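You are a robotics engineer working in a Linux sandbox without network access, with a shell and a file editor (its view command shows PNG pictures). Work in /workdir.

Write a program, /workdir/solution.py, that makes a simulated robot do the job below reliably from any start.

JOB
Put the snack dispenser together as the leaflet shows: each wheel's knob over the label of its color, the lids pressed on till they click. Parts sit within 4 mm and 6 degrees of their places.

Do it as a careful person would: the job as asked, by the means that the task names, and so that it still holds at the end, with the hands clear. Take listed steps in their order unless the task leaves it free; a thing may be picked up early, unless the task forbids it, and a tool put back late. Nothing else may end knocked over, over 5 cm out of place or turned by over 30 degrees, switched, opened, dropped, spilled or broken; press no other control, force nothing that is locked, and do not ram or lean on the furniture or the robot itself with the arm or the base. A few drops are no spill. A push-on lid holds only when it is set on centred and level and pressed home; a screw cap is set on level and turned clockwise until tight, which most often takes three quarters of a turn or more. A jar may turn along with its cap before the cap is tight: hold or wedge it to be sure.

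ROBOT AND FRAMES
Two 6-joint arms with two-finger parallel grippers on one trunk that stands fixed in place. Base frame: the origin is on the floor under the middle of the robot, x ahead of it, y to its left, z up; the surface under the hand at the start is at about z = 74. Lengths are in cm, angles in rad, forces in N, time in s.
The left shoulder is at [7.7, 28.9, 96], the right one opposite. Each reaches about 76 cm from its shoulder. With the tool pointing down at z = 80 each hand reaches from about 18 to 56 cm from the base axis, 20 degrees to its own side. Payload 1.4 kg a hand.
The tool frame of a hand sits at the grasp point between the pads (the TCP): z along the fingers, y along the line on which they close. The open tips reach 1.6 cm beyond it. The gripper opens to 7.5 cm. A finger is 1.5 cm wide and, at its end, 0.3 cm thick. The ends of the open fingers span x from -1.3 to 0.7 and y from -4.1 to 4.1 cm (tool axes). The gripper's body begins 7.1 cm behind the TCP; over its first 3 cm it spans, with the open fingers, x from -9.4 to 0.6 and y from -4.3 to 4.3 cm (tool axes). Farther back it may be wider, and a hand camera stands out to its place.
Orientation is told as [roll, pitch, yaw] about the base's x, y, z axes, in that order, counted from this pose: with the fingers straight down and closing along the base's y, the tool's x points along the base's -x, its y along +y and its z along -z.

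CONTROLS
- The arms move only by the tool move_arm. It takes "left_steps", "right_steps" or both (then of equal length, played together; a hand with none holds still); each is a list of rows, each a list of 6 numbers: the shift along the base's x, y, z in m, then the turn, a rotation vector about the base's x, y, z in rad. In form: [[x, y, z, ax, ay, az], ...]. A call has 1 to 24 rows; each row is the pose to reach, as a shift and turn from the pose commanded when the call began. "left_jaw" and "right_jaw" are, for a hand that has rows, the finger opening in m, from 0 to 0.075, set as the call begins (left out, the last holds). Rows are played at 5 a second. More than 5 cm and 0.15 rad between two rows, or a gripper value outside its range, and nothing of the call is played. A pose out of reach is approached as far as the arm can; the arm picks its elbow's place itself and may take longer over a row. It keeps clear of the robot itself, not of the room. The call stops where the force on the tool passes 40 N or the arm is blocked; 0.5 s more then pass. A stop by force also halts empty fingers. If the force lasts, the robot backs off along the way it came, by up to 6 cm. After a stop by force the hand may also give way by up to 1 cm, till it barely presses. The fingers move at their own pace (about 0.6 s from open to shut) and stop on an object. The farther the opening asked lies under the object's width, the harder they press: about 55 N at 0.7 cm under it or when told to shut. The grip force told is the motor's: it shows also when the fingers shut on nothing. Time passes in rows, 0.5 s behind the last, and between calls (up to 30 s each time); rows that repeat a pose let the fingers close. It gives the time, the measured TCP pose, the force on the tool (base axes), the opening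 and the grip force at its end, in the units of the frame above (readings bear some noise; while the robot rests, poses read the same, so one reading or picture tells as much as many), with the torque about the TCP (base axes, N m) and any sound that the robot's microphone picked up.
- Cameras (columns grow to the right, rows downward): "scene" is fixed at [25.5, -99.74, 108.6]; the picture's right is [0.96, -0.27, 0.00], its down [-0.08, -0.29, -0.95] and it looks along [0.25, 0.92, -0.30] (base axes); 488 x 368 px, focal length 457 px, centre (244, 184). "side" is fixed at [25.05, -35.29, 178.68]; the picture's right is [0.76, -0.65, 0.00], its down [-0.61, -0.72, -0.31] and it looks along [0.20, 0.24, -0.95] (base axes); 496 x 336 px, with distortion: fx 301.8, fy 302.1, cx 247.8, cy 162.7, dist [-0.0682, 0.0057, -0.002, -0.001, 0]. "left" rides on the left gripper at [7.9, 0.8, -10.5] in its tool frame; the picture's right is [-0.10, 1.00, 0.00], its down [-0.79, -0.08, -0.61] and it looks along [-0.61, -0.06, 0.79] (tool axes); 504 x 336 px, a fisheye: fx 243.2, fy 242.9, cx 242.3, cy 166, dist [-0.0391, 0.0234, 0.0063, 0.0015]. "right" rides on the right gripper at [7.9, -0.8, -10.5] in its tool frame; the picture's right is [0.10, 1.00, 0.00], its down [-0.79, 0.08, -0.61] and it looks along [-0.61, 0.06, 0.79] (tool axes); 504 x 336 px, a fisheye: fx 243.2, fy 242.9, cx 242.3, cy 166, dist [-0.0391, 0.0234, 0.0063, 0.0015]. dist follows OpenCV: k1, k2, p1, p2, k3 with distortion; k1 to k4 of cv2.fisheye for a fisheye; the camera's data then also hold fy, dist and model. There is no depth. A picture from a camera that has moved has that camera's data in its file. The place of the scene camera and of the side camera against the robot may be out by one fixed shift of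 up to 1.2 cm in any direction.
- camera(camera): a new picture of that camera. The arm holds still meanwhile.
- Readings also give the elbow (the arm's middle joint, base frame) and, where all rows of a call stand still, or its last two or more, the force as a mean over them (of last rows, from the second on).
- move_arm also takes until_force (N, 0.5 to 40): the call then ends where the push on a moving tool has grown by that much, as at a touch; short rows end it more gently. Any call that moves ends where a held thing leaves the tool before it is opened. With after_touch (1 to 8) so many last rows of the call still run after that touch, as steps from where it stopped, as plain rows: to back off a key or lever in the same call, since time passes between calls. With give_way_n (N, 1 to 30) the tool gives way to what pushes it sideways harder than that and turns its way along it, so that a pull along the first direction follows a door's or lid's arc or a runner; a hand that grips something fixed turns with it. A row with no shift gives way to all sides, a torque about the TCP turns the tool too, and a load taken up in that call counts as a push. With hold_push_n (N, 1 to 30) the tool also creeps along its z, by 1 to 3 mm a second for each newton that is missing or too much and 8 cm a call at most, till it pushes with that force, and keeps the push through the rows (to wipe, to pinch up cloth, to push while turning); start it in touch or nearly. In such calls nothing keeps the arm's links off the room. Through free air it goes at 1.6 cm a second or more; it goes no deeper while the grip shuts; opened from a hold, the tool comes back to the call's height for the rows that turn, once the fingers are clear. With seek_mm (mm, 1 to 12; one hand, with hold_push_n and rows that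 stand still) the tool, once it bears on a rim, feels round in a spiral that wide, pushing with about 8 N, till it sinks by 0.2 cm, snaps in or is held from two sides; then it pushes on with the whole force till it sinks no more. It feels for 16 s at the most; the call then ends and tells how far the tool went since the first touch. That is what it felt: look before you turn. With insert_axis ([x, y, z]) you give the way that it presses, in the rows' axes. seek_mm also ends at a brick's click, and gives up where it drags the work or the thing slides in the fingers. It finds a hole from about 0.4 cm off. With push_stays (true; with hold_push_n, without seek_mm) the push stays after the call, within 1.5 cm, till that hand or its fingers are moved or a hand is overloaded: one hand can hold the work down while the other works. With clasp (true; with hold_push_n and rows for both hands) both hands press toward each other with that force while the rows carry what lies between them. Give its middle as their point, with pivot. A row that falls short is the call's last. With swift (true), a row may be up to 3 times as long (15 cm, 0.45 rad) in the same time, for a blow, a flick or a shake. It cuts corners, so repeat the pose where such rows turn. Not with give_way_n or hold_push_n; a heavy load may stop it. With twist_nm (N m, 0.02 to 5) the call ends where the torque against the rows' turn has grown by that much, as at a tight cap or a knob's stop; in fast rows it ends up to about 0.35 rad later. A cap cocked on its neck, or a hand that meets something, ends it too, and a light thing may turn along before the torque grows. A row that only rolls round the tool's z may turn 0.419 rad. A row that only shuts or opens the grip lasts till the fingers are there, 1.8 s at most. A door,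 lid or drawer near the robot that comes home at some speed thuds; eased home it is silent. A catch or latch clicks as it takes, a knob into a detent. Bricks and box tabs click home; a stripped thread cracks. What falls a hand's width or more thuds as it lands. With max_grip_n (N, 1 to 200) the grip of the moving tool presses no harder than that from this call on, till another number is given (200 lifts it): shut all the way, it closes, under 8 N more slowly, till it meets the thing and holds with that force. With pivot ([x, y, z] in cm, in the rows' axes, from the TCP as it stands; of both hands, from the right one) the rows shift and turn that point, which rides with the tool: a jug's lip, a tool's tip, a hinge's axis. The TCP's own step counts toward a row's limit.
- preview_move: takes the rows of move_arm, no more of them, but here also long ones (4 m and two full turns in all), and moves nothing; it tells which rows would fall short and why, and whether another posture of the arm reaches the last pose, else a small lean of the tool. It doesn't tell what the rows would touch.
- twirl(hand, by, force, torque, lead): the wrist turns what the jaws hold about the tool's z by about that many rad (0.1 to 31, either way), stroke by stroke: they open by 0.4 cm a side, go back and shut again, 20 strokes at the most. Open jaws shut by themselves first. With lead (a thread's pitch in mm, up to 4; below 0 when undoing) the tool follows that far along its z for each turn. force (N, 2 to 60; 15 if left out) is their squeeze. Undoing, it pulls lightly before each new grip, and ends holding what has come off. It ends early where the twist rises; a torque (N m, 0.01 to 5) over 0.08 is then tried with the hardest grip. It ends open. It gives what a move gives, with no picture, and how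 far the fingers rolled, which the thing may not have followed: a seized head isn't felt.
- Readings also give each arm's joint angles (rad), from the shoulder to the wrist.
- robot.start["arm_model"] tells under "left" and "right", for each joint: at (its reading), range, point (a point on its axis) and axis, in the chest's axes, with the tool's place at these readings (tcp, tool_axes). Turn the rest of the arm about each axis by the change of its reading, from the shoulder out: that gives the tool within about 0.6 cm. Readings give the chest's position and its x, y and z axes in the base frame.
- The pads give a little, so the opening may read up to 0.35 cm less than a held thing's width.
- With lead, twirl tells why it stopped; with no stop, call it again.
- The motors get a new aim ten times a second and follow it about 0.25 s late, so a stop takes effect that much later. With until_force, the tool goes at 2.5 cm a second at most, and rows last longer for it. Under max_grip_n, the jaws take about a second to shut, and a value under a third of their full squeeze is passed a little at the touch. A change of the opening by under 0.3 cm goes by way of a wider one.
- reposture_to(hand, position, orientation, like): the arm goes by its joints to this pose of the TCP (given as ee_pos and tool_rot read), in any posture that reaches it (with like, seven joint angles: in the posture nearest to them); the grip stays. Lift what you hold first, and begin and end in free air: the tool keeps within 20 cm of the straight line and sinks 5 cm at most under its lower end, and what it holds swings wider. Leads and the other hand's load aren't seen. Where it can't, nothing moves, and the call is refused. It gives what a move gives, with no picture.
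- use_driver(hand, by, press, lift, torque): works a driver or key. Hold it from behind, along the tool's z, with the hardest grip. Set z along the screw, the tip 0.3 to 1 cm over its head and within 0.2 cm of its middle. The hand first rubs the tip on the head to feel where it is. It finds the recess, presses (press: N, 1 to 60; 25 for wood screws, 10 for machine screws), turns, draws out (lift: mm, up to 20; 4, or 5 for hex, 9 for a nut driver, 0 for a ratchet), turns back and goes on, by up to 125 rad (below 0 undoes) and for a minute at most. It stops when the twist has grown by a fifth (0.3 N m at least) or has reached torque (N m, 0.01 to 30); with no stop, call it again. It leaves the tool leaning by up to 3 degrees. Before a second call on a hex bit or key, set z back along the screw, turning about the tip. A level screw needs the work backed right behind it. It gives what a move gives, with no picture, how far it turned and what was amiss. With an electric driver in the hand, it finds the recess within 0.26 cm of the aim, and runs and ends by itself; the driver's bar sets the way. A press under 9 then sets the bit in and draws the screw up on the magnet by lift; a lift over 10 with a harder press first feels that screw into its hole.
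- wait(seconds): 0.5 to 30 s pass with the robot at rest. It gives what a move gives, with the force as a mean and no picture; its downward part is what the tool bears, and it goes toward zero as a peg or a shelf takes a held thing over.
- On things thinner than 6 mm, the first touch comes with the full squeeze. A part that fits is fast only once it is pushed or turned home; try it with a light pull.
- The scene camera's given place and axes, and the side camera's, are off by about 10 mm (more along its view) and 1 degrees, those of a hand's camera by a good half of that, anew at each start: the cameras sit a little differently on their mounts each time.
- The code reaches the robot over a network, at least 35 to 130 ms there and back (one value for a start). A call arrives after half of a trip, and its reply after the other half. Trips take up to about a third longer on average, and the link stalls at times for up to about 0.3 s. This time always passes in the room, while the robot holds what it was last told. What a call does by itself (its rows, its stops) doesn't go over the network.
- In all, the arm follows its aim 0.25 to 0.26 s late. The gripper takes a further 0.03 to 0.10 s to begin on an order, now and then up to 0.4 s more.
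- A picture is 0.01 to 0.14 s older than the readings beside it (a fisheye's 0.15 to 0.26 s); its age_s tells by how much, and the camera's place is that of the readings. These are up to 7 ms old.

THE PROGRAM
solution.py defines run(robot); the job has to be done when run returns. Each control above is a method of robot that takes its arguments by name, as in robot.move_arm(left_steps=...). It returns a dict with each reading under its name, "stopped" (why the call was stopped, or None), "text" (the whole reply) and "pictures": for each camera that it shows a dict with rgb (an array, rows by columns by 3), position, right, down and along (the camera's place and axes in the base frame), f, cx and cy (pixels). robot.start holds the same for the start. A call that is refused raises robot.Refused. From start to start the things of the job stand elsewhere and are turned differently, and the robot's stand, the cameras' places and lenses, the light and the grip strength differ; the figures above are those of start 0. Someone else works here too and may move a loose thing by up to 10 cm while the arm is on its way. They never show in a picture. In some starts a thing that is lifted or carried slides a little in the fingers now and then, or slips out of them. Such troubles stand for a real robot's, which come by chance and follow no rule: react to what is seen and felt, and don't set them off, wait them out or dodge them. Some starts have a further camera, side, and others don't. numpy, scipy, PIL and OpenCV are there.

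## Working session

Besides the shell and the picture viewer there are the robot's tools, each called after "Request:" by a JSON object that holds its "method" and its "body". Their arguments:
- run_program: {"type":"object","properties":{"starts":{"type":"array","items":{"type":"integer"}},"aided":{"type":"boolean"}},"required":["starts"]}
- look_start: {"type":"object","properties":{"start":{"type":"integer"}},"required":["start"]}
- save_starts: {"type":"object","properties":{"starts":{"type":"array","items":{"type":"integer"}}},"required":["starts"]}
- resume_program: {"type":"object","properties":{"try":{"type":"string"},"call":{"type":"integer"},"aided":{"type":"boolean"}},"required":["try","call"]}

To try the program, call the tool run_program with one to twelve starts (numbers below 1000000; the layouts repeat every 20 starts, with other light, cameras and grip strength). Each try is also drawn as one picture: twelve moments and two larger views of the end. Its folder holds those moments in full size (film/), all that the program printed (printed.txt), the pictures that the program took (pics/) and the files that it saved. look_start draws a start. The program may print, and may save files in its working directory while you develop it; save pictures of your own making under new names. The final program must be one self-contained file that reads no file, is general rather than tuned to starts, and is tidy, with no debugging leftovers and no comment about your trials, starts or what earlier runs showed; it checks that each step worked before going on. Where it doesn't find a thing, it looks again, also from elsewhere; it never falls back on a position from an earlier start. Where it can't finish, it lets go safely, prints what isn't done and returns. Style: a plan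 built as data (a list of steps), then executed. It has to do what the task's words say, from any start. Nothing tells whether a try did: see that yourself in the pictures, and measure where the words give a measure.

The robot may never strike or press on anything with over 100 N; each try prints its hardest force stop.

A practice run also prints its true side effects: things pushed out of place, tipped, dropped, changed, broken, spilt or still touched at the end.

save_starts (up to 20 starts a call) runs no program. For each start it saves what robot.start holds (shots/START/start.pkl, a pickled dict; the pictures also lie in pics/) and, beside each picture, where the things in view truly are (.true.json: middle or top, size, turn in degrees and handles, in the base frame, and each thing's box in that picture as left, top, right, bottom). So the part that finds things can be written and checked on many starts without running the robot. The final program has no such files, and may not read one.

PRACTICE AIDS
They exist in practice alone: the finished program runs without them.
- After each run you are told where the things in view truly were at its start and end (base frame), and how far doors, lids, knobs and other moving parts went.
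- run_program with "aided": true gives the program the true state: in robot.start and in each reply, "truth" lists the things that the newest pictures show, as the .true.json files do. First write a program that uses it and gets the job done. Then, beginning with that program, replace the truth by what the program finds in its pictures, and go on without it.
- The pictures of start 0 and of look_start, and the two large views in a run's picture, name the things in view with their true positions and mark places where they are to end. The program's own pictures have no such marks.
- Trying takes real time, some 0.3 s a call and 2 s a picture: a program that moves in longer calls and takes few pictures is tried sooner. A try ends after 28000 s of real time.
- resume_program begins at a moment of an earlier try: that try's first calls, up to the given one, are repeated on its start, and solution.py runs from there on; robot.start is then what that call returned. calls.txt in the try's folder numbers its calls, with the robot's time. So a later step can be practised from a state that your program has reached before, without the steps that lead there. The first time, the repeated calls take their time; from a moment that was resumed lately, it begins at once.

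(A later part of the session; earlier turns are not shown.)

```bash
cd /workdir/dev; cat src/5_plan.py src/6_move.py
```

```text
# -------------------------------------------------------------------- grasps

Grasp = namedtuple('Grasp', 'T width opening cost')


class Obstacles:
    """Boxes, from (boxes, pose) pairs."""

    def __init__(self, bodies):
        self.boxes = [(T[:3, :3], T[:3, :3] @ box.mean(1) + T[:3, 3], (box[:, 1] - box[:, 0]) / 2)
                      for boxes, T in bodies for box in np.asarray(boxes, float)]

    def clearance(self, centres, radii, most=4.0):
        """The least gap, up to `most`, for each set of balls."""
        gaps = np.full(centres.shape[:2], float(most))
        radii = np.broadcast_to(radii, gaps.shape)
        x, y, z = np.ascontiguousarray(centres.transpose(2, 0, 1))
        for R, middle, half in self.boxes:
            reach = abs(R) @ half + most
            near = np.nonzero((z - radii < middle[2] + reach[2]) & (abs(x - middle[0]) - radii < reach[0])
                              & (abs(y - middle[1]) - radii < reach[1]))
            out = abs((centres[near] - middle) @ R) - half
            distance = norm(np.maximum(out, 0)) + np.minimum(out.max(-1), 0)
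            gaps[near] = np.minimum(gaps[near], distance - radii[near])
        return gaps.min(1)


def way_out(T, distance):
    """Tool poses drawn back from a grasp, a little steeper than along the fingers."""
    return shifted(T, distance * unit(0.3 * UP - T[..., :3, 2]))


def grasp(point, heading, tilt, width, floor=0.0, cost=0.0, margin=1.6, roll=0):
    """The tool's pose on a part, drawn back until the open fingertips are above `floor`."""
    opening = min(7.5, width + margin)
    T = pose(ry(roll * DEG)) @ tool_pose(point, heading * DEG, tilt * DEG)
    tips = place(T, list(product((-0.7, 0.7), both(opening / 2 + 0.3), (1.6,))))
    T = shifted(T, T[:3, 2] * max(0, floor - tips[:, 2].min()) / T[2, 2])
    return Grasp(T, width, opening, cost + ((tilt - 15) / 45) ** 2 + (roll / 30) ** 2)


def clear_of(kind, grasps):
    """The grasps in which the open hand keeps off the part itself."""
    part = Obstacles([(SHAPES[kind].boxes, pose())])

    def clearance(g):
        balls = hand_balls(round(g.opening, 1))
        tools = np.array([way_out(g.T, distance) for distance in (0, 1.2, 2.5)])
        return part.clearance(place(tools, balls[:, :3]), balls[:, 3]).min()
    return [g for g in grasps if clearance(g) > 0.1]


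def wheel_grasps(kind, paddles, span):
    """By the knob; or, only to bring it nearer, across the paddles or by one of them."""
    floor = 0.3 - RESTS[kind][0][2, 3]
    knob, others = [], []
    for heading, tilt in product((-90, 90), (-30, -20, -10, 0, 15, 30, 37, 44)):
        ahead = tool_pose((0, 0, 0), heading * DEG, tilt * DEG)[:3, 2]
        point = (0, -3.35 if heading > 0 else -3.15, 0) - 0.8 * ahead
        knob += [grasp(point, heading, tilt, 2.5, floor, 0, 1.2, roll) for roll in (-25, -12, 0, 12, 25)]
    for heading, tilt in product((-90, 90), (0, 15, 30, 45)):
        ahead = tool_pose((0, 0, 0), heading * DEG, tilt * DEG)[:3, 2]
        others.append(grasp((0, 0.9, 0.3), heading, tilt, span, floor, 3))
        others += [grasp((0, 0.9, 1.15) - 1.6 * ahead, heading, tilt, 0.2, floor, 4, 1.2, roll)
                   for roll in both(180 / paddles)]
    return clear_of(kind, knob) + others


def canister_grasps():
    """Across the canister, or by one of its end walls."""
    across = [grasp(rz(heading * DEG) @ [-2.0 * np.sign(tilt) * (abs(tilt) > 50), 0, 9], heading, tilt, 5.86)
              for heading in (0, 180) for tilt in range(-70, 81, 10)]
    wall = [grasp(rz(heading * DEG) @ [0.5 * (tilt > 50), side * 4.07, 10.4 + 0.5 * (tilt > 50)],
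                  heading, tilt, 0.3, cost=2, margin=2)
            for heading, tilt, side in product((90, 270), (0, 15, 30, 45, 55, 62, 69), (-1, 1))]
    fallen = [grasp(rz(heading * DEG) @ [1.2, side * 4.07, 11.1], heading, tilt, 0.3, cost=2, margin=2)
              for heading, tilt, side in product((90, 270), (-25, -35, -45, -55), (-1, 1))]
    return clear_of('canister', across + wall + fallen)


def leg_grasps():
    """Near the top of a standing leg, or with the fingertips at the middle of a fallen one."""
    standing = [grasp((0, 0, 7), heading, tilt, 2.0, margin=2) for heading, tilt in product(AROUND, (10, 20, 30, 40, 50))]
    fallen = [grasp((-0.7 - 0.3 * (abs(tilt) < 50), 0, 6), heading, tilt, 2.0, cost=1, margin=2)
              for heading, tilt in ((0, 60), (0, 68), (0, 76), (180, -30), (180, -40), (180, -50), (180, -60))]
    return standing + fallen


AROUND = range(0, 360, 15)
GRASPS = {
    'foot': clear_of('foot', [grasp((x, 0, 3.3), heading, tilt, 3.1, 2.1)
                              for x, heading, tilt in product(both(SOCKET_X), AROUND, (0, 15, 30, 45))]),
    'leg': leg_grasps(),
    'bridge': clear_of('bridge', [grasp((0, 0, 1.2), heading, tilt, 5.6, 0.3)
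                                  for heading, tilt in product((0, 180), range(-20, 41, 10))]),
    'chute': clear_of('chute', [grasp((0, 0, 7.2), heading, tilt, 5.6 if heading % 180 else 5.2,
                                      cost=0 if heading % 180 else 0.5)
                                for heading, tilt in product((0, 90, 180, 270), range(-60, 81, 10))]),
    'canister': canister_grasps(),
    'lid': [grasp((0, 0, 2.4), heading, tilt, 2.1, 1.25) for heading, tilt in product(AROUND, (0, 10, 20, 30, 40))],
    'orange': wheel_grasps('orange', 4, 3.2),
    'green': wheel_grasps('green', 6, 4.2),
}

# Where the parts go in the foot's frame, how deep they go into what, and the turns that look the same.
Seat = namedtuple('Seat', 'x y z depth into turns')
HALF_TURN = [pose(), pose(rz(np.pi))]
WHEEL_SEAT = Seat(CHUTE_X, -0.87, 14.5, 5.7, 'chute', [pose(ry(a * DEG)) for a in range(-60, 61, 20)])
SEATS = {'leg': Seat(SOCKET_X, 0, 1.6, 2.2, 'foot', [pose(rz(a * DEG)) for a in AROUND]),
         'bridge': Seat(0, 0, 10.1, 2.0, 'leg', HALF_TURN),
         'chute': Seat(CHUTE_X, 0, 9.3, 2.4, 'bridge', HALF_TURN),
         'orange': WHEEL_SEAT, 'green': WHEEL_SEAT,
         'canister': Seat(CHUTE_X, 0, 16.85, 1.25, 'chute', HALF_TURN),
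         'lid': Seat(CHUTE_X, 0, 27.45, 0.65, 'canister', HALF_TURN)}
HOVER, LIFT, BACK_OFF = 1.8, 3.5, 5.0


def swing(end, turn, run):
    """A drag of the foot by one socket. Its far end only follows, so the grip need not turn it."""
    far = np.array([-13.0 * end, 0, 0])
    path = [pose(rz(t * turn), far + t * run * np.sinc(t * turn / 2 / np.pi) * rz(t * turn / 2)[:, 0]) @ pose(p=-far)
            for t in np.linspace(0, 1, 9)]
    return Swing(end, np.array(path), 0.5 + abs(run) / 30 + abs(turn) / 3)


Swing = namedtuple('Swing', 'end path cost')
SWINGS = [swing(end, turn * DEG, run) for end, turn, run in product((-1, 1), range(-70, 71, 10), range(-12, 13, 3))
          if turn or run]


def seat_pose(kind, side):
    seat = SEATS[kind]
    return pose(p=(side * seat.x, seat.y, seat.z))


CORNER_FIRST = [(-0.3, 0.5, 9, 0), (-0.3, 0, 9, 0), (-0.3, -0.55, 9, 0), (0.3, -0.6, 9, 0), (0.3, -0.7, 7, 3),
                (0.3, -0.78, 5, -3), (0.3, -0.85, 3, 3), (0.3, -0.9, 1.5, -3), (0.2, -1, 0, 0), (0.1, -1.3, 0, 0),
                (0, -1.65, 0, 0)]


def way_in(kind, side, front):
    """Poses in the seat's frame that lead a part home.

    The canister's spout fits closely: one corner dips in and feels for the chute's corner, then it rocks upright.
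    """
    depth = SEATS[kind].depth
    if kind != 'canister':
        heights = np.r_[depth + np.array([0.8, 0.5, 0.2]), np.linspace(depth - 0.35, 0.2, 1 + int(depth + 0.4)), -0.4]
        return [pose(p=height * UP) for height in heights]
    toward = np.array([side, front, 0])
    corner = toward * [2.45, 2.23, 0]
    return [pose(rz(yaw * DEG) @ rot(np.cross(UP, toward) * lean * DEG), corner + ahead * toward + (depth + up) * UP)
            @ pose(p=-corner) for ahead, up, lean, yaw in CORNER_FIRST]


def on_table(rest, x, y, yaw):
    return pose(rz(yaw), (x, y, TABLE)) @ rest


# ---------------------------------------------------------- room for the arm

STAND = [[(-40, 15), both(45), (0, 90)], [(-40, 7), both(23), (0, 150)],
         [(-40, 14.5), (23, 37), (0, 104)], [(-40, 14.5), (-37, -23), (0, 104)]]
JOINT_REACH = np.array([45, 45, 35, 22, 20, 12])
LINK_BALLS = np.array([[1, 0, 0, 5], [0.7, 0.3, 0, 4], [0.4, 0.6, 0, 4], [0, 1, 0, 4.5], [0, 0.5, 0.5, 4], [0, 0, 1, 4]])


def arm_balls(hand, q, T, opening):
    balls = hand_balls(round(opening, 1))
    links = LINK_BALLS[:, :3] @ skeleton(hand, q)
    return np.concatenate([place(T, balls[:, :3]), links], -2), np.r_[balls[:, 3], LINK_BALLS[:, 3]]


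def strain(q):
    """Grows toward the ends of the joints' ranges, and as the elbow straightens."""
    spare = np.minimum(q - JOINT_LOW, JOINT_HIGH - q).min(-1)
    bend = q[..., 2] + KINK
    return np.where((spare > 0.05) & (bend > 0.25), 0.01 / spare.clip(0.05) ** 2 + 0.1 / bend.clip(0.25) ** 3, np.inf)


class Planner:
    def __init__(self, world):
        self.world = world
        self.rng = np.random.default_rng(0)
        self.failures = Counter()

    def bodies(self, *but):
        return [(thing.shape.boxes, self.world.where(thing)) for thing in self.world.things if thing not in but]

    def costs(self, hand, grasps, T, rise, others, mates=(), only=True):
        """For each grasp, the cost of holding a part at T and `rise` above it, and of coming or going empty.

        The hand may pass close to the part's mates, and keeps farther from the others.
        """
        cost = np.full(len(grasps), np.inf)
        index = np.flatnonzero(np.broadcast_to(only, len(grasps)))
        if not len(index):
            return cost
        tools = T @ np.array([grasps[k].T for k in index])
        stages = np.stack([tools, shifted(tools, rise / 2 * UP), shifted(tools, rise * UP)]
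                          + [way_out(tools, share * BACK_OFF) for share in (0.25, 0.6, 1)], 1)
        q = self.world.joints(hand, stages)
        effort = strain(q).max(1)
        openings = np.where(np.isfinite(effort), [grasps[k].opening for k in index], 0)
        for opening in np.unique(openings[openings > 0]):
            k = openings == opening
            centres, radii = arm_balls(hand, q[k], stages[k], opening)
            centres, radii = centres.reshape(k.sum(), -1, 3), np.tile(radii, 6)
            wide = Obstacles(list(others) + [(STAND, pose())]).clearance(centres, radii, 2.5)
            tight = np.minimum(Obstacles(mates).clearance(centres, radii, 1.0), (centres[..., 2] - radii).min(1) - TABLE)
            cost[index[k]] = np.where((wide > 0.4) & (tight > 0.12),
                                      effort[k] + 0.8 / wide.clip(0.4) + 0.1 / tight.clip(0.12), np.inf)
        return cost

    def pick_costs(self, hand, thing, T=None, only=True, others=None):
        """The cost of each grasp for lifting a thing, where it is or at T."""
        grasps = GRASPS[thing.kind]
        T = self.world.where(thing) if T is None else T
        if others is None:
            built = [other for other in self.world.things if other.side is not None]
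            others, mates = self.bodies(thing, *built), [(part.shape.boxes, self.world.where(part)) for part in built]
        else:
            mates = []
        return (self.costs(hand, grasps, T, LIFT, others, mates, only)
                + [g.cost / 2 + self.failures[hand, id(g)] for g in grasps])

    def seat_costs(self, hand, kind, grasps, T, others, mates, only=True):
        """For each grasp, the least cost of seating a part at T, and the turn that gives it."""
        seat = SEATS[kind]
        table = np.array([self.costs(hand, grasps, T @ turn, seat.depth + HOVER, others, mates, only)
                          for turn in seat.turns])
        return table.min(0) + [g.cost / 2 for g in grasps], table.argmin(0)

    def spots(self, thing, avoid, count):
        """Free places on the table for a thing, upright or as it lies now."""
        up = self.world.where(thing)[2, :3]
        rests = RESTS[thing.kind]
        rests = [rests[0], max(rests, key=lambda rest: abs(rest[2, :3] @ up))]
        draws = self.rng.uniform([24, -50, -np.pi], [56, 50, np.pi], (20 * count, 3))
        poses = np.array([on_table(rests[k % 3 // 2], *draw) for k, draw in enumerate(draws)])
        skins = place(poses, thing.shape.skin)
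        free = (self.world.inland(skins).min(1) > 2.5) & (skins[..., 0] < 62).all(1)
        free[free] = Obstacles(self.bodies(thing) + list(avoid)).clearance(skins[free], 0) > 1.8
        return poses[free][:count]

    def vantage(self, hand, point, across):
        """A tool pose, with room round it, from which the hand's camera sees the point, best across a given line."""
        world = self.world
        mount = world.arms[hand].camera.T[:3, 3]
        toward = np.arctan2(*(point - shoulder(hand))[1::-1])
        tools, costs = [], []
        for distance, slope, swing, aside in product((26, 32, 38, 45), (15, 30, 45, 60), range(-90, 91, 15),
                                                     (-25, 0, 25)):
            heading = toward + swing * DEG
            T = tool_pose((0, 0, 0), heading + aside * DEG, (72 - slope) * DEG)
            tools.append(shifted(T, point - distance * rz(heading) @ ry(slope * DEG)[:, 0] - T[:3, :3] @ mount))
            costs.append(distance / 8 + abs(slope - 35) / 30 + abs(aside) / 60 + self.rng.uniform(0, 0.5)
                         + 5 * (rz(heading)[:, 0] @ unit(across * [1, 1, 0])) ** 2)
        tools = np.array(tools)
        q = world.joints(hand, tools)
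        costs = np.where(np.isfinite(strain(q)), costs + strain(q), np.inf)
        usable = np.flatnonzero(np.isfinite(costs) & (self.risk(hand, tools) == 0))
        usable = usable[self.room(hand, 3.0, 7.0)(q[usable]) > 6] if len(usable) else usable
        if not len(usable):
            return None
        ring = point + np.array(list(product(both(3.5), both(3.5), both(2))))
        other = [(hand_solid(7.5), world.tool(OTHER[hand]))]
        eyes = place(tools[usable], [mount])
        hiding = np.array([hidden(ring, eye[0], other).mean() for eye in eyes])
        sights = point + unit(eyes - point) * np.arange(6, 20, 1.5)[:, None]
        hiding += 1 - Obstacles(self.bodies()).clearance(sights, 0, 3).clip(0) / 3
        return tools[usable[np.argmin(costs[usable] + 4 * hiding)]]

    def room(self, hand, opening, most=4.0):
        """A function that gives the arm's clearance, with what it holds, for rows of joint angles."""
        world, other = self.world, OTHER[hand]
        held = world.held(hand)
        centres, radii = arm_balls(other, world.joints(other, world.tool(other)), world.tool(other), 7.5)
        cubes = [np.c_[c - r, c + r] for c, r in zip(centres, radii) if r > 2] + [world.tool(other)[:3, 3, None] + both(4)]
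        obstacles = Obstacles(self.bodies(held) + [(STAND + cubes, pose())])
        load = place(held.T, held.shape.skin) if held else np.zeros((0, 3))

        def clearance(q):
            tools = world.tool_at(hand, q)
            centres, radii = arm_balls(hand, q, tools, opening)
            centres, radii = np.concatenate([centres, place(tools, load)], 1), np.r_[radii, np.zeros(len(load))]
            return np.minimum(obstacles.clearance(centres, radii, most), (centres[..., 2] - radii).min(1) - TABLE)
        return clearance

    def risk(self, hand, tools):
        """Grows as a load is carried high or near the table's edge, and as a hand goes low while parts are missing."""
        world, held = self.world, self.world.held(hand)
        risk = np.maximum(TABLE + 18 - tools[:, 2, 3], 0) * bool(world.missing())
        if held:
            middle = place(tools @ held.T, held.shape.body.mean(0, keepdims=True))[:, 0]
            risk += (middle[:, 2] - TABLE) / 10 + np.maximum(10 - world.inland(middle), 0) / 2
        return risk

    def route(self, hand, start, goal, opening):
        """Joint angles from start to goal, one set a row, spaced closer where there is little room."""
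        clearance = self.room(hand, opening)
        ends = np.array([start, goal])
        spots, tight = forward(hand, ends)[:, :3, 3], clearance(ends)
        for wanted in (2.5, 1.6, 1.0):
            def free(a, b):
                q = np.linspace(a, b, 2 + int(norm((b - a) * JOINT_REACH) / 1.5))
                away = norm(forward(hand, q)[:, None, :3, 3] - spots)
                needed = (np.minimum(tight - 0.2, 0.7 * tight) + wanted / 20 * away).min(1)
                return (clearance(q) > np.minimum(needed, wanted)).all()
            corners = [start, goal] if free(start, goal) else self.grow(hand, ends, free)
            if corners:
                short = corners[:1]
                while short[-1] is not corners[-1]:
                    later = corners[1 + [corner is short[-1] for corner in corners].index(True):]
                    short.append(next((c for c in later[:0:-1] if free(short[-1], c)), later[0]))
                return self.paced(hand, self.eased(hand, short, free), clearance)
        raise Trouble('no free way for the %s arm' % hand)

    def grow(self, hand, ends, free):
        """Grows paths from both ends, mostly upward, till two of them can be joined."""
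        trees = [[[end]] for end in ends]
        for k in range(500):
            mine, other = trees[k % 2], trees[1 - k % 2]
            path = mine[self.rng.integers(len(mine))]
            step = self.rng.uniform([-1, -0.7, 0], [0.4, 0.7, 1.3]) * self.rng.uniform(2, 14)
            q = path[-1] + (ends[1 - k % 2] - path[-1]) * self.rng.choice([0, 0, 0.2, 0.5])
            q = inverse(hand, shifted(forward(hand, q), step))
            q = np.clip(q, JOINT_LOW + [0.1, 0.1, 0.33, 0.1, 0.1, 0.1], JOINT_HIGH - 0.1)
            if len(path) < 5 and free(path[-1], q):
                mine.append(path + [q])
                for meeting in sorted(other, key=lambda p: norm((p[-1] - q) * JOINT_REACH))[:2]:
                    if free(q, meeting[-1]):
                        return (mine[-1] + meeting[::-1])[::-1 if k % 2 else 1]
        return None

    def eased(self, hand, corners, free):
        """Bends a free path toward less risk."""
        def cost(*path):
            q = np.vstack([np.linspace(a, b, 8) for a, b in zip(path, path[1:])])
            risk = self.risk(hand, self.world.tool_at(hand, q))
            return norm(np.diff(q, axis=0) * JOINT_REACH) @ (1 + (risk[1:] + risk[:-1]) / 2)

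        if not (self.world.held(hand) or self.world.missing()):
            return corners
        path = corners[:1] + [q for a, b in zip(corners, corners[1:]) for q in np.linspace(a, b, 4)[1:]]
        for k in self.rng.integers(1, len(path) - 1, 40 * len(path)):
            before, here, after = path[k - 1:k + 2]
            q = here + ((before + after) / 2 - here) * self.rng.choice([0, 0.3, 0.7])
            q = inverse(hand, shifted(forward(hand, q), self.rng.normal(0, 2, 3)))
            if (np.isfinite(strain(q)) and cost(before, q, after) < cost(before, here, after) - 0.3
                    and free(before, q) and free(q, after)):
                path[k] = q
        return path

    def paced(self, hand, corners, clearance):
        rows = []
        for a, b in zip(corners, corners[1:]):
            q = np.linspace(a, b, 40)
            tools = forward(hand, q)
            steps = np.array([gap(T, before) for T, before in zip(tools[1:], tools)])
            pace = np.clip(clearance(q[1:]), 1, 4) / 4
            time = np.r_[0, np.cumsum(np.maximum(norm(steps[:, :3]) / 4, norm(steps[:, 3:]) / 0.13) / pace + 1e-6)]
            marks = np.linspace(0, time[-1], 2 + int(time[-1]))[1:]
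            rows += [a + (b - a) * share for share in np.interp(marks, time, np.linspace(0, 1, 40))] + [b]
        return np.array(rows)


# -------------------------------------------------------------------- motion

def line(T, step, shift, turn):
    """Poses from T along a twist, no farther apart than the shift and the turn."""
    count = 1 + int(max(norm(step[:3]) / shift, norm(step[3:]) / turn))
    return [twist(T, step * (k + 1) / count) for k in range(count)]


class Mover:
    """Moves the arms to true poses and keeps the world model up to date."""

    def __init__(self, robot):
        self.robot, self.reply = robot, robot.start
        self.world = World(robot.start)
        self.planner = Planner(self.world)
        self.aims = {hand: self.reading(hand) for hand in SIDE}
        self.sounds = []

    def reading(self, hand):
        return read_pose(self.reply, hand)

    def play(self, hand, aims, jaw=None, **options):
        """Plays poses as the arm reads them. Tells whether all were played."""
        if jaw is not None:
            options[hand + '_jaw'] = jaw / 100
        aims = [T for before, aim in zip([self.aims[hand], *aims], aims) for T in line(before, gap(aim, before), 4.8, 0.145)]
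        for first in range(0, len(aims), 24):
            part = aims[first:first + 24]
            options[hand + '_steps'] = [(gap(T, self.aims[hand]) * [0.01, 0.01, 0.01, 1, 1, 1]).tolist() for T in part]
            try:
                self.reply = self.robot.move_arm(**options)
            except self.robot.Refused as refusal:
                raise Trouble('a move was refused: %s' % refusal)
            self.world.read(self.reply)
            self.sounds += [text for text in self.reply['text'].splitlines() if text.startswith('heard')]
            cut_short = self.reply['stopped'] or 'out of reach' in self.reply['text']
            self.aims[hand] = self.reading(hand) if cut_short else part[-1]
            if cut_short:
                if 'left the tool' in self.reply['text']:
                    self.lose(hand)
                return False
        return True

    def lose(self, hand):
        thing = self.world.held(hand)
        if thing:
            self.world.forget(thing)
            raise Trouble('the %s is no longer in the hand' % NAMES[thing.kind])

    def joints_for(self, hand, T):
        q = self.world.joints(hand, T)
        if (q <= JOINT_LOW).any() or (q >= JOINT_HIGH).any():
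            raise Trouble('a place is out of the %s arm\'s reach' % hand)
        return q

    def aim_for(self, hand, T):
        return forward(hand, self.joints_for(hand, T))

    def travel(self, hand, T, jaw=None):
        """Goes to T by a free way, and sets the fingers on the way where they have room."""
        for _ in range(3):
            start, goal = inverse(hand, self.reading(hand)), self.joints_for(hand, T)
            openings = [self.world.widths[hand]] + [jaw] * (jaw is not None)
            self.aims[hand] = self.reading(hand) if self.hang(hand) > 0.4 else self.aims[hand]
            rows = self.planner.route(hand, start, goal, max(openings))
            room = np.min([self.planner.room(hand, opening, 2.0)(np.r_[[start], rows[:-1]]) for opening in openings], 0)
            split = np.argmax(room.clip(max=2)) if np.ptp(openings) > 0.3 else 0
            aims = forward(hand, rows)
            if self.play(hand, aims[:split]) and self.play(hand, aims[split:], jaw):
                return
            if 'force' in str(self.reply['stopped']):
                break
        raise Trouble('the %s arm was stopped on its way' % hand)

    def hang(self, hand):
        return norm(gap(self.aims[hand], self.reading(hand))[:3])

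    def shift(self, hand, step, pace=1.0, **options):
        """Moves the aim by a twist, in a straight line."""
        return self.play(hand, line(self.aims[hand], step, pace, 0.08), **options)

    def slide(self, hand, T, pace=1.0, **options):
        """Goes straight to T, making up for how far the arm now hangs off its aim."""
        return self.shift(hand, gap(self.aim_for(hand, T), self.reading(hand)), pace, **options)

    def settle(self, hand, T, point=(0, 0, 0), upright=1.0):
        """Corrects the aim till the tool rests at T; `point` is where, in the tool's frame, that matters most."""
        for gain in (0.7, 0.6, 0.5, 0.5, 0.4):
            tool = self.world.tool(hand)
            error = (place(T, [point]) - place(tool, [point]))[0] * [1, 1, upright]
            if norm(error) < 0.09 and norm(gap(T, tool)[3:]) < 0.7 * DEG:
                return
            self.shift(hand, gain * gap(self.aim_for(hand, T), self.reading(hand)) * [1, 1, upright, 1, 1, 1])

    def creep(self, hand, poses, point):
        """Goes down through near poses, making up part of the lag at each, till the point is held up."""
        for before, T in zip(poses, poses[1:]):
            last = self.aim_for(hand, before)
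            self.shift(hand, gap(self.aim_for(hand, T), last) + 0.6 * gap(last, self.reading(hand)), 0.3)
            if (place(self.world.tool(hand), [point]) - place(T, [point]))[0, 2] > 0.65:
                return

    def jaw(self, hand, opening, **options):
        self.play(hand, [self.aims[hand]] * 4, opening, **options)
        return self.reply[hand + '_width']

    def picture(self, hand):
        self.play(hand, [self.aims[hand]])
        return View(self.robot.camera(camera=hand)['pictures'][hand])
```

```bash
cd /workdir/dev; cat src/7_find.py src/9_main.py log.py tools.py fake.py t6.py all.sh d1.py lg.sh sh.py lib.py
```

```text
# ------------------------------------------------------------------- finding

Shot = namedtuple('Shot', 'hand view reply')
VOXELS = np.stack(np.meshgrid(np.arange(8.0, 96), np.arange(-76.0, 77), TABLE + 0.5 + np.arange(11), indexing='ij'), -1)
GROUND = VOXELS[:, :, 0] - 0.5 * UP


def spread_over(volume, points):
    """For each spot of the ground, the volume's mean over the points set there."""
    cells = np.floor(points + [0.5, 0.5, 0]).astype(int)
    return np.mean([np.roll(volume[:, :, k], (-i, -j), (0, 1)) for i, j, k in cells if 0 <= k < volume.shape[2]], 0)


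class Finder:
    """Finds things in a set of pictures: their colours suggest poses, and their edges decide."""
    STANDING = variances((1, 1, 0.01), (0.1, 0.1, 9))
    FALLEN = variances((1, 1, 0.2), (3, 3, 9))

    def __init__(self, world, shots):
        self.world, self.shots = world, shots

    def replay(self, world, shots):
        for shot in shots:
            world.read(shot.reply)
            shot.view.T = world.where(world.arms[shot.hand].camera)
            yield shot

    def tones(self, points):
        """For each picture: its hand, which points no known thing covers, and their tones."""
        world = self.world
        for shot in self.replay(world, self.shots):
            outlines = [place(world.where(thing), thing.shape.skin) for thing in world.things]
            yield shot.hand, *shot.view.sample(points.reshape(-1, 3), world.hands(), outlines)

    def evidence(self, kind, points):
        """For each point, how far the pictures agree that it shows this kind of surface."""
        votes, count = np.zeros((2, points.size // 3))
        for hand, keep, tones in self.tones(points):
            votes[keep] += likeness(tones - self.world.greys[hand], kind) - 0.3
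            count[keep] += 1
        return (votes / (count + 1.5)).reshape(points.shape[:-1])

    def learn_table(self):
        """Takes the table's tones, as each camera shows them, and its outline."""
        samples = list(self.tones(GROUND[(abs(GROUND[..., 0] - 48) < 14) & (abs(GROUND[..., 1]) < 46)]))
        self.world.greys = {hand: np.median(np.vstack([tones for eye, _, tones in samples if eye == hand]), 0)
                            for hand in SIDE}
        bare = cv2.morphologyEx(np.uint8(self.evidence('table', GROUND) > 0.15), cv2.MORPH_OPEN, np.ones((3, 3)))
        self.world.table = ConvexHull(GROUND[bare > 0][:, :2]).equations

    def guesses(self, kind, rests):
        """For each of the spots where the colours best suit a kind, some poses there."""
        volume, shape = self.evidence(kind, VOXELS), SHAPES[kind]
        poses = [pose(rz(yaw * DEG)) @ rest for rest, yaw in product(rests, AROUND)]
        maps = []
        for T in poses:
            body = place(T, shape.body)
            halo = place(T, shape.skin)[::1 + len(shape.skin) // 120]
            halo += 2 * unit(halo * [1, 1, 0])
            halo = halo[Obstacles([(shape.boxes, T)]).clearance(halo[:, None], 0) > 0.7]
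            maps.append(spread_over(volume, body) - 0.6 * np.maximum(spread_over(volume, halo), -0.1))
        maps = np.where(self.world.inland(GROUND) > -1, maps, -1)
        for _ in range(4):
            best = maps.max(0)
            near = norm(GROUND - GROUND[np.unravel_index(best.argmax(), best.shape)]) < 4.5
            scores = maps[:, near].max(1)
            if scores.max() > 0.08:
                yield [shifted(poses[k], GROUND[near][maps[k][near].argmax()]) for k in np.argsort(-scores)[:24]
                       if scores[k] > 0.6 * scores.max()]
            maps[:, near] = -1

    def verdict(self, world, thing, most=None):
        """Fits a thing in the pictures that show it best. Above zero they bear it out; at zero they do not show it."""
        clarity = [shot.view.edges(thing.shape, world.where(thing), world.hiders(thing)).weights.sum()
                   for shot in self.replay(world, self.shots)]
        slip, margins = 0.3 * world.SEATED if thing.parent else 0.1 * world.NUDGED, []
        for shot in self.replay(world, [self.shots[k] for k in np.argsort(clarity)[::-1][:most]]):
            fit = world.see(shot.hand, shot.view, thing, [slip])
            margins += [margin(thing, fit)] if fit else []
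            if len(margins) == 2 and max(margins) < -0.03:
                break
        return sum(margins[:4]) / (1 + len(margins[:4]))

    def check(self):
        """Forgets the things that the pictures speak against."""
        for thing in [thing for kind in PARTS for thing in self.world.all(kind) if kind != 'leaflet']:
            if thing in self.world.things and self.verdict(self.world, thing) < (-0.1 if thing.parent else -0.01):
                self.world.forget(thing)
            thing.gone = False

    def find(self, kind, likely, rests, least):
        """Adds a thing of this kind to the world, if there is one at a likely pose or at rest on the table."""
        known, best = Obstacles(Planner(self.world).bodies()), None
        for poses in chain([likely], self.guesses(kind, rests)):
            for T in poses:
                world = deepcopy(self.world)
                spread = self.STANDING if T[2, 2] > 0.99 and T[2, 3] < TABLE + 2 else self.FALLEN
                thing = world.put(kind, T, spread)
                score = self.verdict(world, thing, 4)
                apart = known.clearance(place(thing.T, thing.shape.body)[:, None], 0).mean()
                if score > least and (apart > 1 or poses is likely and not self.taken(thing)):
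                    least, best = score, (thing.T if kind == 'leaflet' else T, spread)
            if best and least > (0.06 if poses is likely else 0.12):
                break
        if best is None:
            return None
        thing = self.world.put(kind, *best)
        if kind != 'leaflet':
            self.verdict(self.world, thing)
        return thing

    def taken(self, thing):
        return any(norm(gap(self.world.where(other), thing.T)[:3]) < 1.5 for other in self.world.all(thing.kind))

    def labels(self, foot):
        """On which side of the foot each wheel's colour is shown."""
        patch = np.array(list(product(np.linspace(-3.4, 3.4, 12), LABEL_Y + np.linspace(-0.9, 0.9, 4), [LABEL_Z + 0.05])))

        def share(colour, side):
            points = place(foot.T, patch + [side * CHUTE_X, 0, 0])
            tones = [shot.view.sample(points, self.world.hiders())[1] - self.world.greys[shot.hand]
                     for shot in self.replay(self.world, self.shots)]
            return likeness(np.vstack(tones + [np.zeros((1, 3))]), colour).mean()
        for side in (-1, 1):
            if min(share('orange', side) - share('orange', -side), share('green', -side) - share('green', side)) > 0.05:
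                return {'orange': side, 'green': -side}
        return {}

    def unexplained(self):
        """Spots of the table that show neither bare nor a known thing."""
        spots = GROUND[(self.world.inland(GROUND) > 2) & (GROUND[..., 0] < 80) & (self.evidence('table', GROUND) < 0.1)]
        return spots[Obstacles(Planner(self.world).bodies()).clearance(spots[:, None], 0) > 3]


# ---------------------------------------------------------------------- plan

Step = namedtuple('Step', 'goal action arguments')
PLAN = [Step('bring the foot within reach', Builder.place_foot, ()),
        Step('fetch the parts from behind it', Builder.gather, ()),
        Step('stand the legs in the sockets', Builder.fit_all, ('leg',)),
        Step('set the bridge on the pegs', Builder.fit_all, ('bridge',)),
        Step('set the chutes into the bridge', Builder.fit_all, ('chute',)),
        Step('fit the orange wheel over its label', Builder.fit_all, ('orange',)),
        Step('fit the green wheel over its label', Builder.fit_all, ('green',)),
        Step('set the canisters on the chutes', Builder.fit_all, ('canister',)),
        Step('press on the lids', Builder.fit_all, ('lid',)),
        Step('check the dispenser', Builder.inspect, ())]
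TRIES_PER_STEP = 6


def execute(builder, plan):
    """Does the steps in order. After trouble it looks round afresh and goes through them again.

    Gives the steps that are left undone.
    """
    troubles = Counter()
    while True:
        done = 0
        try:
            builder.free_hands()
            builder.survey()
            for step in plan:
                step.action(builder, *step.arguments)
                done += 1
            return []
        except Trouble as trouble:
            print('Trouble:', trouble)
            troubles[done] += 1
            if troubles[done] == TRIES_PER_STEP:
                return plan[max(troubles):]


def run(robot):
    builder = Builder(robot)
    undone = execute(builder, PLAN)
    builder.withdraw()
    print('Not done: ' + '; '.join(step.goal for step in undone) if undone else 'The dispenser is assembled.')
import re
LOG=open('log.txt','w'); NPIC=[0]
def say(*a): print(*a,file=LOG,flush=True)
_play=Mover.play
def play(self,hand,aims,jaw=None,**o):
    if not len(aims): return True
    a0=self.reading(hand); ok=_play(self,hand,aims,jaw,**dict(o)); r=self.reply
    extra=[l[:230] for l in r['text'].split('\n') if not re.match(r'(left|right|chest|time)[ _]',l) and l.strip()]
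    extra=[re.sub(r': the force on the tool changed.*',' FORCE',l) for l in extra]
    if not ok: extra=[str(r['stopped'])[:300]]+extra
    if not ok and not o: say('STOP',inverse(hand,np.array(aims))[[0,-1]].round(2).tolist(),inverse(hand,self.reading(hand)).round(2))
    rel=''; t=self.world.held(hand)
    if t and CUR and t.kind in SEATS:
        R=inv(self.world.where(self.foot))@self.world.where(t); S=self.seat(t.kind,CUR[0]); e=min([gap(R,S@u) for u in SEATS[t.kind].turns],key=lambda e:norm(e[3:]))
        if norm(e[:3])<9: rel=f' rel{dg(e).round(1)}'
    if len(aims)>1 or o or not ok or extra or norm(gap(a0,self.reading(hand))[:3])>.03:
        say(f"   t{r['time_s']:.0f} {hand[0]} n{len(aims)} {'' if jaw is None else 'jaw%.1f'%jaw} {list(o.values()) or ''} at{self.world.tool(hand)[:3,3]} off{dg(gap(self.reading(hand),aims[-1]))[:3].round(1)}{'' if norm(gap(self.reading(hand),aims[-1])[3:])<.03 else ' R%.0f'%(norm(gap(self.reading(hand),aims[-1])[3:])/DEG)} F{np.array(r[hand+'_contact_force']).round(0)} w{r[hand+'_width']}"+rel, extra or '')
    return ok
Mover.play=play
_see=World.see; SEEN=[]
def see(self,hand,view,t,slips):
    T0=t.T.copy(); f=_see(self,hand,view,t,slips); d=dg(gap(t.T,T0))
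    if f: SEEN.append(f'{t.kind[:3]}{f.support:.2f}/{f.count:.0f}'[:3]+f'{f.support*100:.0f}/{f.count:.0f}'+('' if convincing(t.kind,f) else '!')+(str(d.round(1)) if norm(d)>1.2 else ''))
    return f
World.see=see
_look=Handler.look
def look(self,hand,*a,**k):
    SEEN.clear(); out=_look(self,hand,*a,**k); W=self.world; v=self.view; v.T=W.where(W.arms[hand].camera); NPIC[0]+=1
    import inspect; tag=inspect.stack()[1].function.strip('<>')
    cv2.imwrite(f'v{NPIC[0]:03d}_{hand[0]}_{tag}.jpg',draw(v,W,2),[1,85]); say(f'  LOOK {NPIC[0]} {hand[0]} {tag}',' '.join(SEEN))
    for h in SIDE:
        t=W.held(h)
        if t and CUR and t.kind in SEATS:
            R=inv(W.where(self.foot))@W.where(t); S=self.seat(t.kind,CUR[0]); e=min([gap(R,S@u) for u in SEATS[t.kind].turns],key=lambda e:norm(e[3:])); T,A=W.between(t,self.foot)
            if norm(e[:3])<9:
                err=''; sup=self.supports(t.kind,CUR[0])[0]; a,b=terr(W,t),terr(W,sup)
                if a is not None and b is not None: err=f'est-true {(W.where(self.foot)[:3,:3].T@(a-b)*10).round(1)}'
                say('    REL',hand[0],f'{np.degrees(np.arctan2(*self.sight(hand,W.where(t)[:3,3])[1::-1])):.0f}',dg(e).round(1),err)
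    return out
Handler.look=look; CUR=[]
def wrapm(cls,name,fmt):
    f=getattr(cls,name)
    def g(self,*a,**k):
        say(name.upper(),fmt(self,*a,**k),f'[{time.time()-T00:.0f}s]'); return f(self,*a,**k)
    setattr(cls,name,g)
T00=time.time()
def gd(g): return f'z{g.T[:3,2]} p{g.T[:3,3]} w{g.width}'
wrapm(Handler,'grip',lambda s,h,t,g:f'{t.kind} {h} at{s.world.where(t)[:2,3]} {gd(g)}')
wrapm(Handler,'set_down',lambda s,h,t,T:f'{t.kind} {h} {T[:2,3]} {yaw_of(T)/DEG:.0f}')
wrapm(Builder,'insert',lambda s,h,t,side:(CUR.clear(),CUR.append(side)) and f'{t.kind} {h} {side}')

MID={'foot':1.9,'bridge':.8,'leg':5.25,'chute':4.4,'canister':5.6,'lid':1.35,'block':1.3}; TRUTH=[]
def terr(W,t):
    c=place(W.where(t),[(0,.065*(t.kind not in MID),MID.get(t.kind,0))])[0]; d=[c-u['centre'] for u in TRUTH if TNAMES.get(u['name'])==t.kind]
    d=[e for e in d if norm(e)<3]
    return min(d,key=norm) if d else None
def picture(self,hand):
    self.play(hand,[self.aims[hand]]); r=self.robot.camera(camera=hand); TRUTH[:]=r.get('truth',[]); return View(r['pictures'][hand])
Mover.picture=picture
import pickle,time,os
np.set_printoptions(precision=2,suppress=True,linewidth=170)
TNAMES={'dispenser foot':'foot','bridge board':'bridge','steel leg':'leg','chute':'chute','orange paddle wheel':'orange','green paddle wheel':'green','clear canister':'canister','canister lid':'lid','packing block':'block'}
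def true_world(things):
    W=[]
    for t in things:
        if t['name'] not in TNAMES: continue
        n=TNAMES[t['name']]; z={'leg':74.4,'green':75.88,'orange':75.58}.get(n,74.)
        W.append([n,pose(rz(np.radians(t['yaw'])),(t['centre'][0],t['centre'][1],z))])
    return W
def draw(view,world,z=2,only=None):
    o=cv2.resize((255*(view.rgb[:,:,::-1].clip(0,255)/255.)**.7).astype(np.uint8),None,fx=z,fy=z,interpolation=cv2.INTER_CUBIC)
    for t in world.things:
        if only and t not in only: continue
        m=view.edges(t.shape,world.where(t),world.hiders(t))
        if not len(m.points): continue
        pos,w=view.peaks(m,3); _,q=match(pos,w,np.zeros(len(pos)),.8)
        for p,k in zip(m.pixels,q): cv2.circle(o,tuple(int(x) for x in ((p+.5)*z-.5)*16),12,(0,255,0) if k>.5 else (0,0,255),-1,cv2.LINE_AA,4)
    return np.ascontiguousarray(o[::-1,::-1])
def tile(ims,n):
    ims=ims+[np.zeros_like(ims[0])]*(-len(ims)%n)
    return np.vstack([np.hstack(ims[i:i+n]) for i in range(0,len(ims),n)])
def dg(v): return np.r_[v[:3]*10,np.degrees(v[3:])]
exec(open('/workdir/dev/lib.py').read())
import json
def truth_of(s):
    out={}
    for f in glob.glob(f'/workdir/shots/{s}/pics/*.true.json'):
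        d=json.load(open(f)); d=d if isinstance(d,list) else d['things']
        for t in d: out[(t['name'],tuple(t['centre']))]=t
    return list(out.values())
class Fake:
    def __init__(s,k):
        s.start=pickle.load(open(f'/workdir/shots/{k}/start.pkl','rb')); s.r=dict(s.start); s.T={h:read_pose(s.r,h) for h in SIDE}; s.rows=0; s.b=None
    def move_arm(s,**a):
        r=dict(s.r,stopped=None,text='')
        for h in SIDE:
            if h+'_steps' in a:
                st=np.array(a[h+'_steps']); s.rows+=len(st)+3
                d=np.diff(np.vstack([np.zeros(6),st]),axis=0); assert norm(d[:,:3]).max()<.05
                Rs=Rotation.from_rotvec(np.vstack([np.zeros(3),st[:,3:]])); assert (Rs[1:]*Rs[:-1].inv()).magnitude().max()<.15
                s.T[h]=T=twist(s.T[h],st[-1]*[100,100,100,1,1,1]); r[h+'_ee_pos']=T[:3,3]; r[h+'_tool_rot']=Rotation.from_matrix(T[:3,:3]@DOWN).as_euler('xyz')
                if h+'_jaw' in a: r[h+'_width']=a[h+'_jaw']*100 or s.w
        s.r=r; return r
class Dry(Builder):
    def look(s,hand,*a,**k): return list(s.world.things)
    def press(s,*a): pass
    def grip(s,h,t,g):
        s.robot.w=g.width; s.note.append(f"{t.kind[:3]}{h[0].upper()}{np.degrees(np.arccos(-(s.world.where(t)@g.T)[2,2])):.0f}{'p' if g.width<1 else 'x' if g.cost>3 else ''}"); super().grip(h,t,g)
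    def set_down(s,h,t,T): s.note[-1]+='>T'; super().set_down(h,t,T)
    def rest(s,h,t):
        super().rest(h,t)
        if t.kind=='foot': s.note[-1]+=f'>({t.T[0,3]:.0f},{t.T[1,3]:.0f},{yaw_of(t.T)/DEG:.0f})'
    def watch(s,*a,**k):
        ok=super().watch(*a,**k)
        if not ok: s.note[-1]+='(nowatch)'
        return ok
def dry(k):
    t0=time.time(); R=Fake(k); s=Dry(R); W=s.world; s.note=[]
    for n,T in true_world(truth_of(k)): W.things.append(W.add(Thing(n,T),variances((.1,.1,.01),(.1,.1,.7))))
    try:
        for h in SIDE: s.park(h)
        s.place_foot(); s.note.append(f'[{time.time()-t0:.0f}s]'); s.gather(); s.note.append('|'); [s.fit(k) for k in ORDER for _ in range(PARTS[k])]
    except Trouble as e: s.note.append('TROUBLE '+str(e))
    print(k,f'{time.time()-t0:.0f}s sim{R.rows/5:.0f}',' '.join(s.note),flush=True); return s
if __name__=='__main__':
    for k in sys.argv[1:]: dry(int(k))
__name__='x'; exec(open('/workdir/dev/fake.py').read())
import traceback
_r=Planner.route
def route(self,hand,a,b,o):
    try: return _r(self,hand,a,b,o)
    except Trouble:
        cl=self.room(hand,o); e=np.array([a,b]); print([f.name for f in traceback.extract_stack()[-5:-1]],hand,'held',self.world.held(hand) and self.world.held(hand).kind,'ends',cl(e),self.world.tool_at(hand,e)[:,:3,3].round(0).tolist(),e.round(1).tolist()); raise
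Planner.route=route
for k in sys.argv[1:]: dry(int(k))
#!/bin/bash
cd /workdir; export OMP_NUM_THREADS=1 OPENBLAS_NUM_THREADS=1; (timeout 560 python3 dev/t6.py 0 1 2 3 4 5 6 7 8 9 > /tmp/f0.txt 2>&1 &  timeout 560 python3 dev/t6.py 10 11 12 13 14 15 16 17 18 19 > /tmp/f1.txt 2>&1; wait); cat /tmp/f0.txt /tmp/f1.txt | cut -c1-300
exec(open('/workdir/dev/lib.py').read())
def load(s):
    L=pickle.load(open(f'/workdir/runs/006_start{s}/log.pkl','rb'))
    st=dict(L[0]['start'],pictures=L[0]['pics']); W=World(st); TW=true_world(L[0]['truth'])
    shots=[Shot(h,View(pic),r) for h,pic,r in [(h,st['pictures'][h],st) for h in SIDE]+[(l['cam'],l['pic'],l['r']) for l in L[1:]]]
    for sh in shots: W.read(sh.reply); W.see_fingers(sh.hand,sh.view)
    return W,shots,TW
if __name__=='__main__':
  for s in map(int,sys.argv[1:]):
    W,shots,TW=load(s); F=Finder(W,shots); F.learn_table(); out=[]; t0=time.time()
    for kind in PARTS:
        for _ in range(PARTS[kind]):
            likely=[b.T@pose(p=(x,0,.4)) for b in W.things if b.kind=='block' for x in (-3.5,3.5)] if kind=='leg' else []
            n=len(W.things); sc=F.find(kind,likely,RESTS[kind][:1]); out.append((kind,sc,W.things[-1] if len(W.things)>n else None))
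    F.learn_table(); o=[]
    for kind,sc,t in out:
        if not t: o.append(kind+' NONE'); continue
        e=min([dg(gap(t.T,T))[[0,1,5]] for n,T in TW if n==kind] or [np.r_[t.T[:2,3],yaw_of(t.T)/DEG]],key=lambda e:norm(e[:2]))
        if kind in ('bridge','block','lid','chute','canister'): e[2]=(e[2]+90)%180-90
        o.append(f'{kind[:3]}{sc*100:.0f}'+(str(e.round().astype(int)) if kind in('foot','leaflet') or norm(e[:2])>20 or abs(e[2])>4 and kind!='leg' else ''))
    ins=W.inland(GROUND)>0
    print(s,f'{time.time()-t0:.0f}s',' '.join(o),'edge',[int(GROUND[ins[:,j],j,0].min()) for j in (36,76,116)],GROUND[40,ins[40],1][[0,-1]],flush=True)
    ims=[draw(sh.view,W,1) for sh in F.replay(W,shots[2:8])]
    cv2.imwrite(f'/workdir/v/d{s}.png',tile(ims,3))
#!/bin/bash
# lg.sh run from-pattern lines
awk "/$2/{p=1} p" /workdir/runs/$1*/log.txt | awk '/^INSERT/{p=1} /^GRIP/{p=0;print} p' | grep -v "LOOK" | sed -E 's/ at\[[^]]*\]//; s/ +/ /g; s/\[ /[/g' | cut -c1-170 | head -${3:-100}
import sys,glob,cv2,numpy as np
run=glob.glob(f'/workdir/runs/{sys.argv[1]}*')[0]; ims=[]
for k in sys.argv[2:]:
    f=glob.glob(f'{run}/v{int(k):03d}_*')[0]; im=cv2.imread(f); im=im[60:,140:-140] if len(sys.argv)>3 else im
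    if len(sys.argv)>6: im=cv2.resize(im,None,fx=.66,fy=.66,interpolation=cv2.INTER_AREA)
    cv2.putText(im,f.split('/')[-1][:-4],(5,18),0,.6,(255,255,0),2); ims.append(im)
n=1 if len(ims)==1 else 2 if len(ims)<=4 else 3
ims+=[np.zeros_like(ims[0])]*(-len(ims)%n)
cv2.imwrite('/workdir/v/a.png',np.vstack([np.hstack(ims[i:i+n]) for i in range(0,len(ims),n)]))
import pickle,glob,time,sys,os
exec(''.join(open(f).read() for f in sorted(glob.glob('/workdir/dev/src/[1-9]*.py'))))
exec(open('/workdir/dev/tools.py').read())
```

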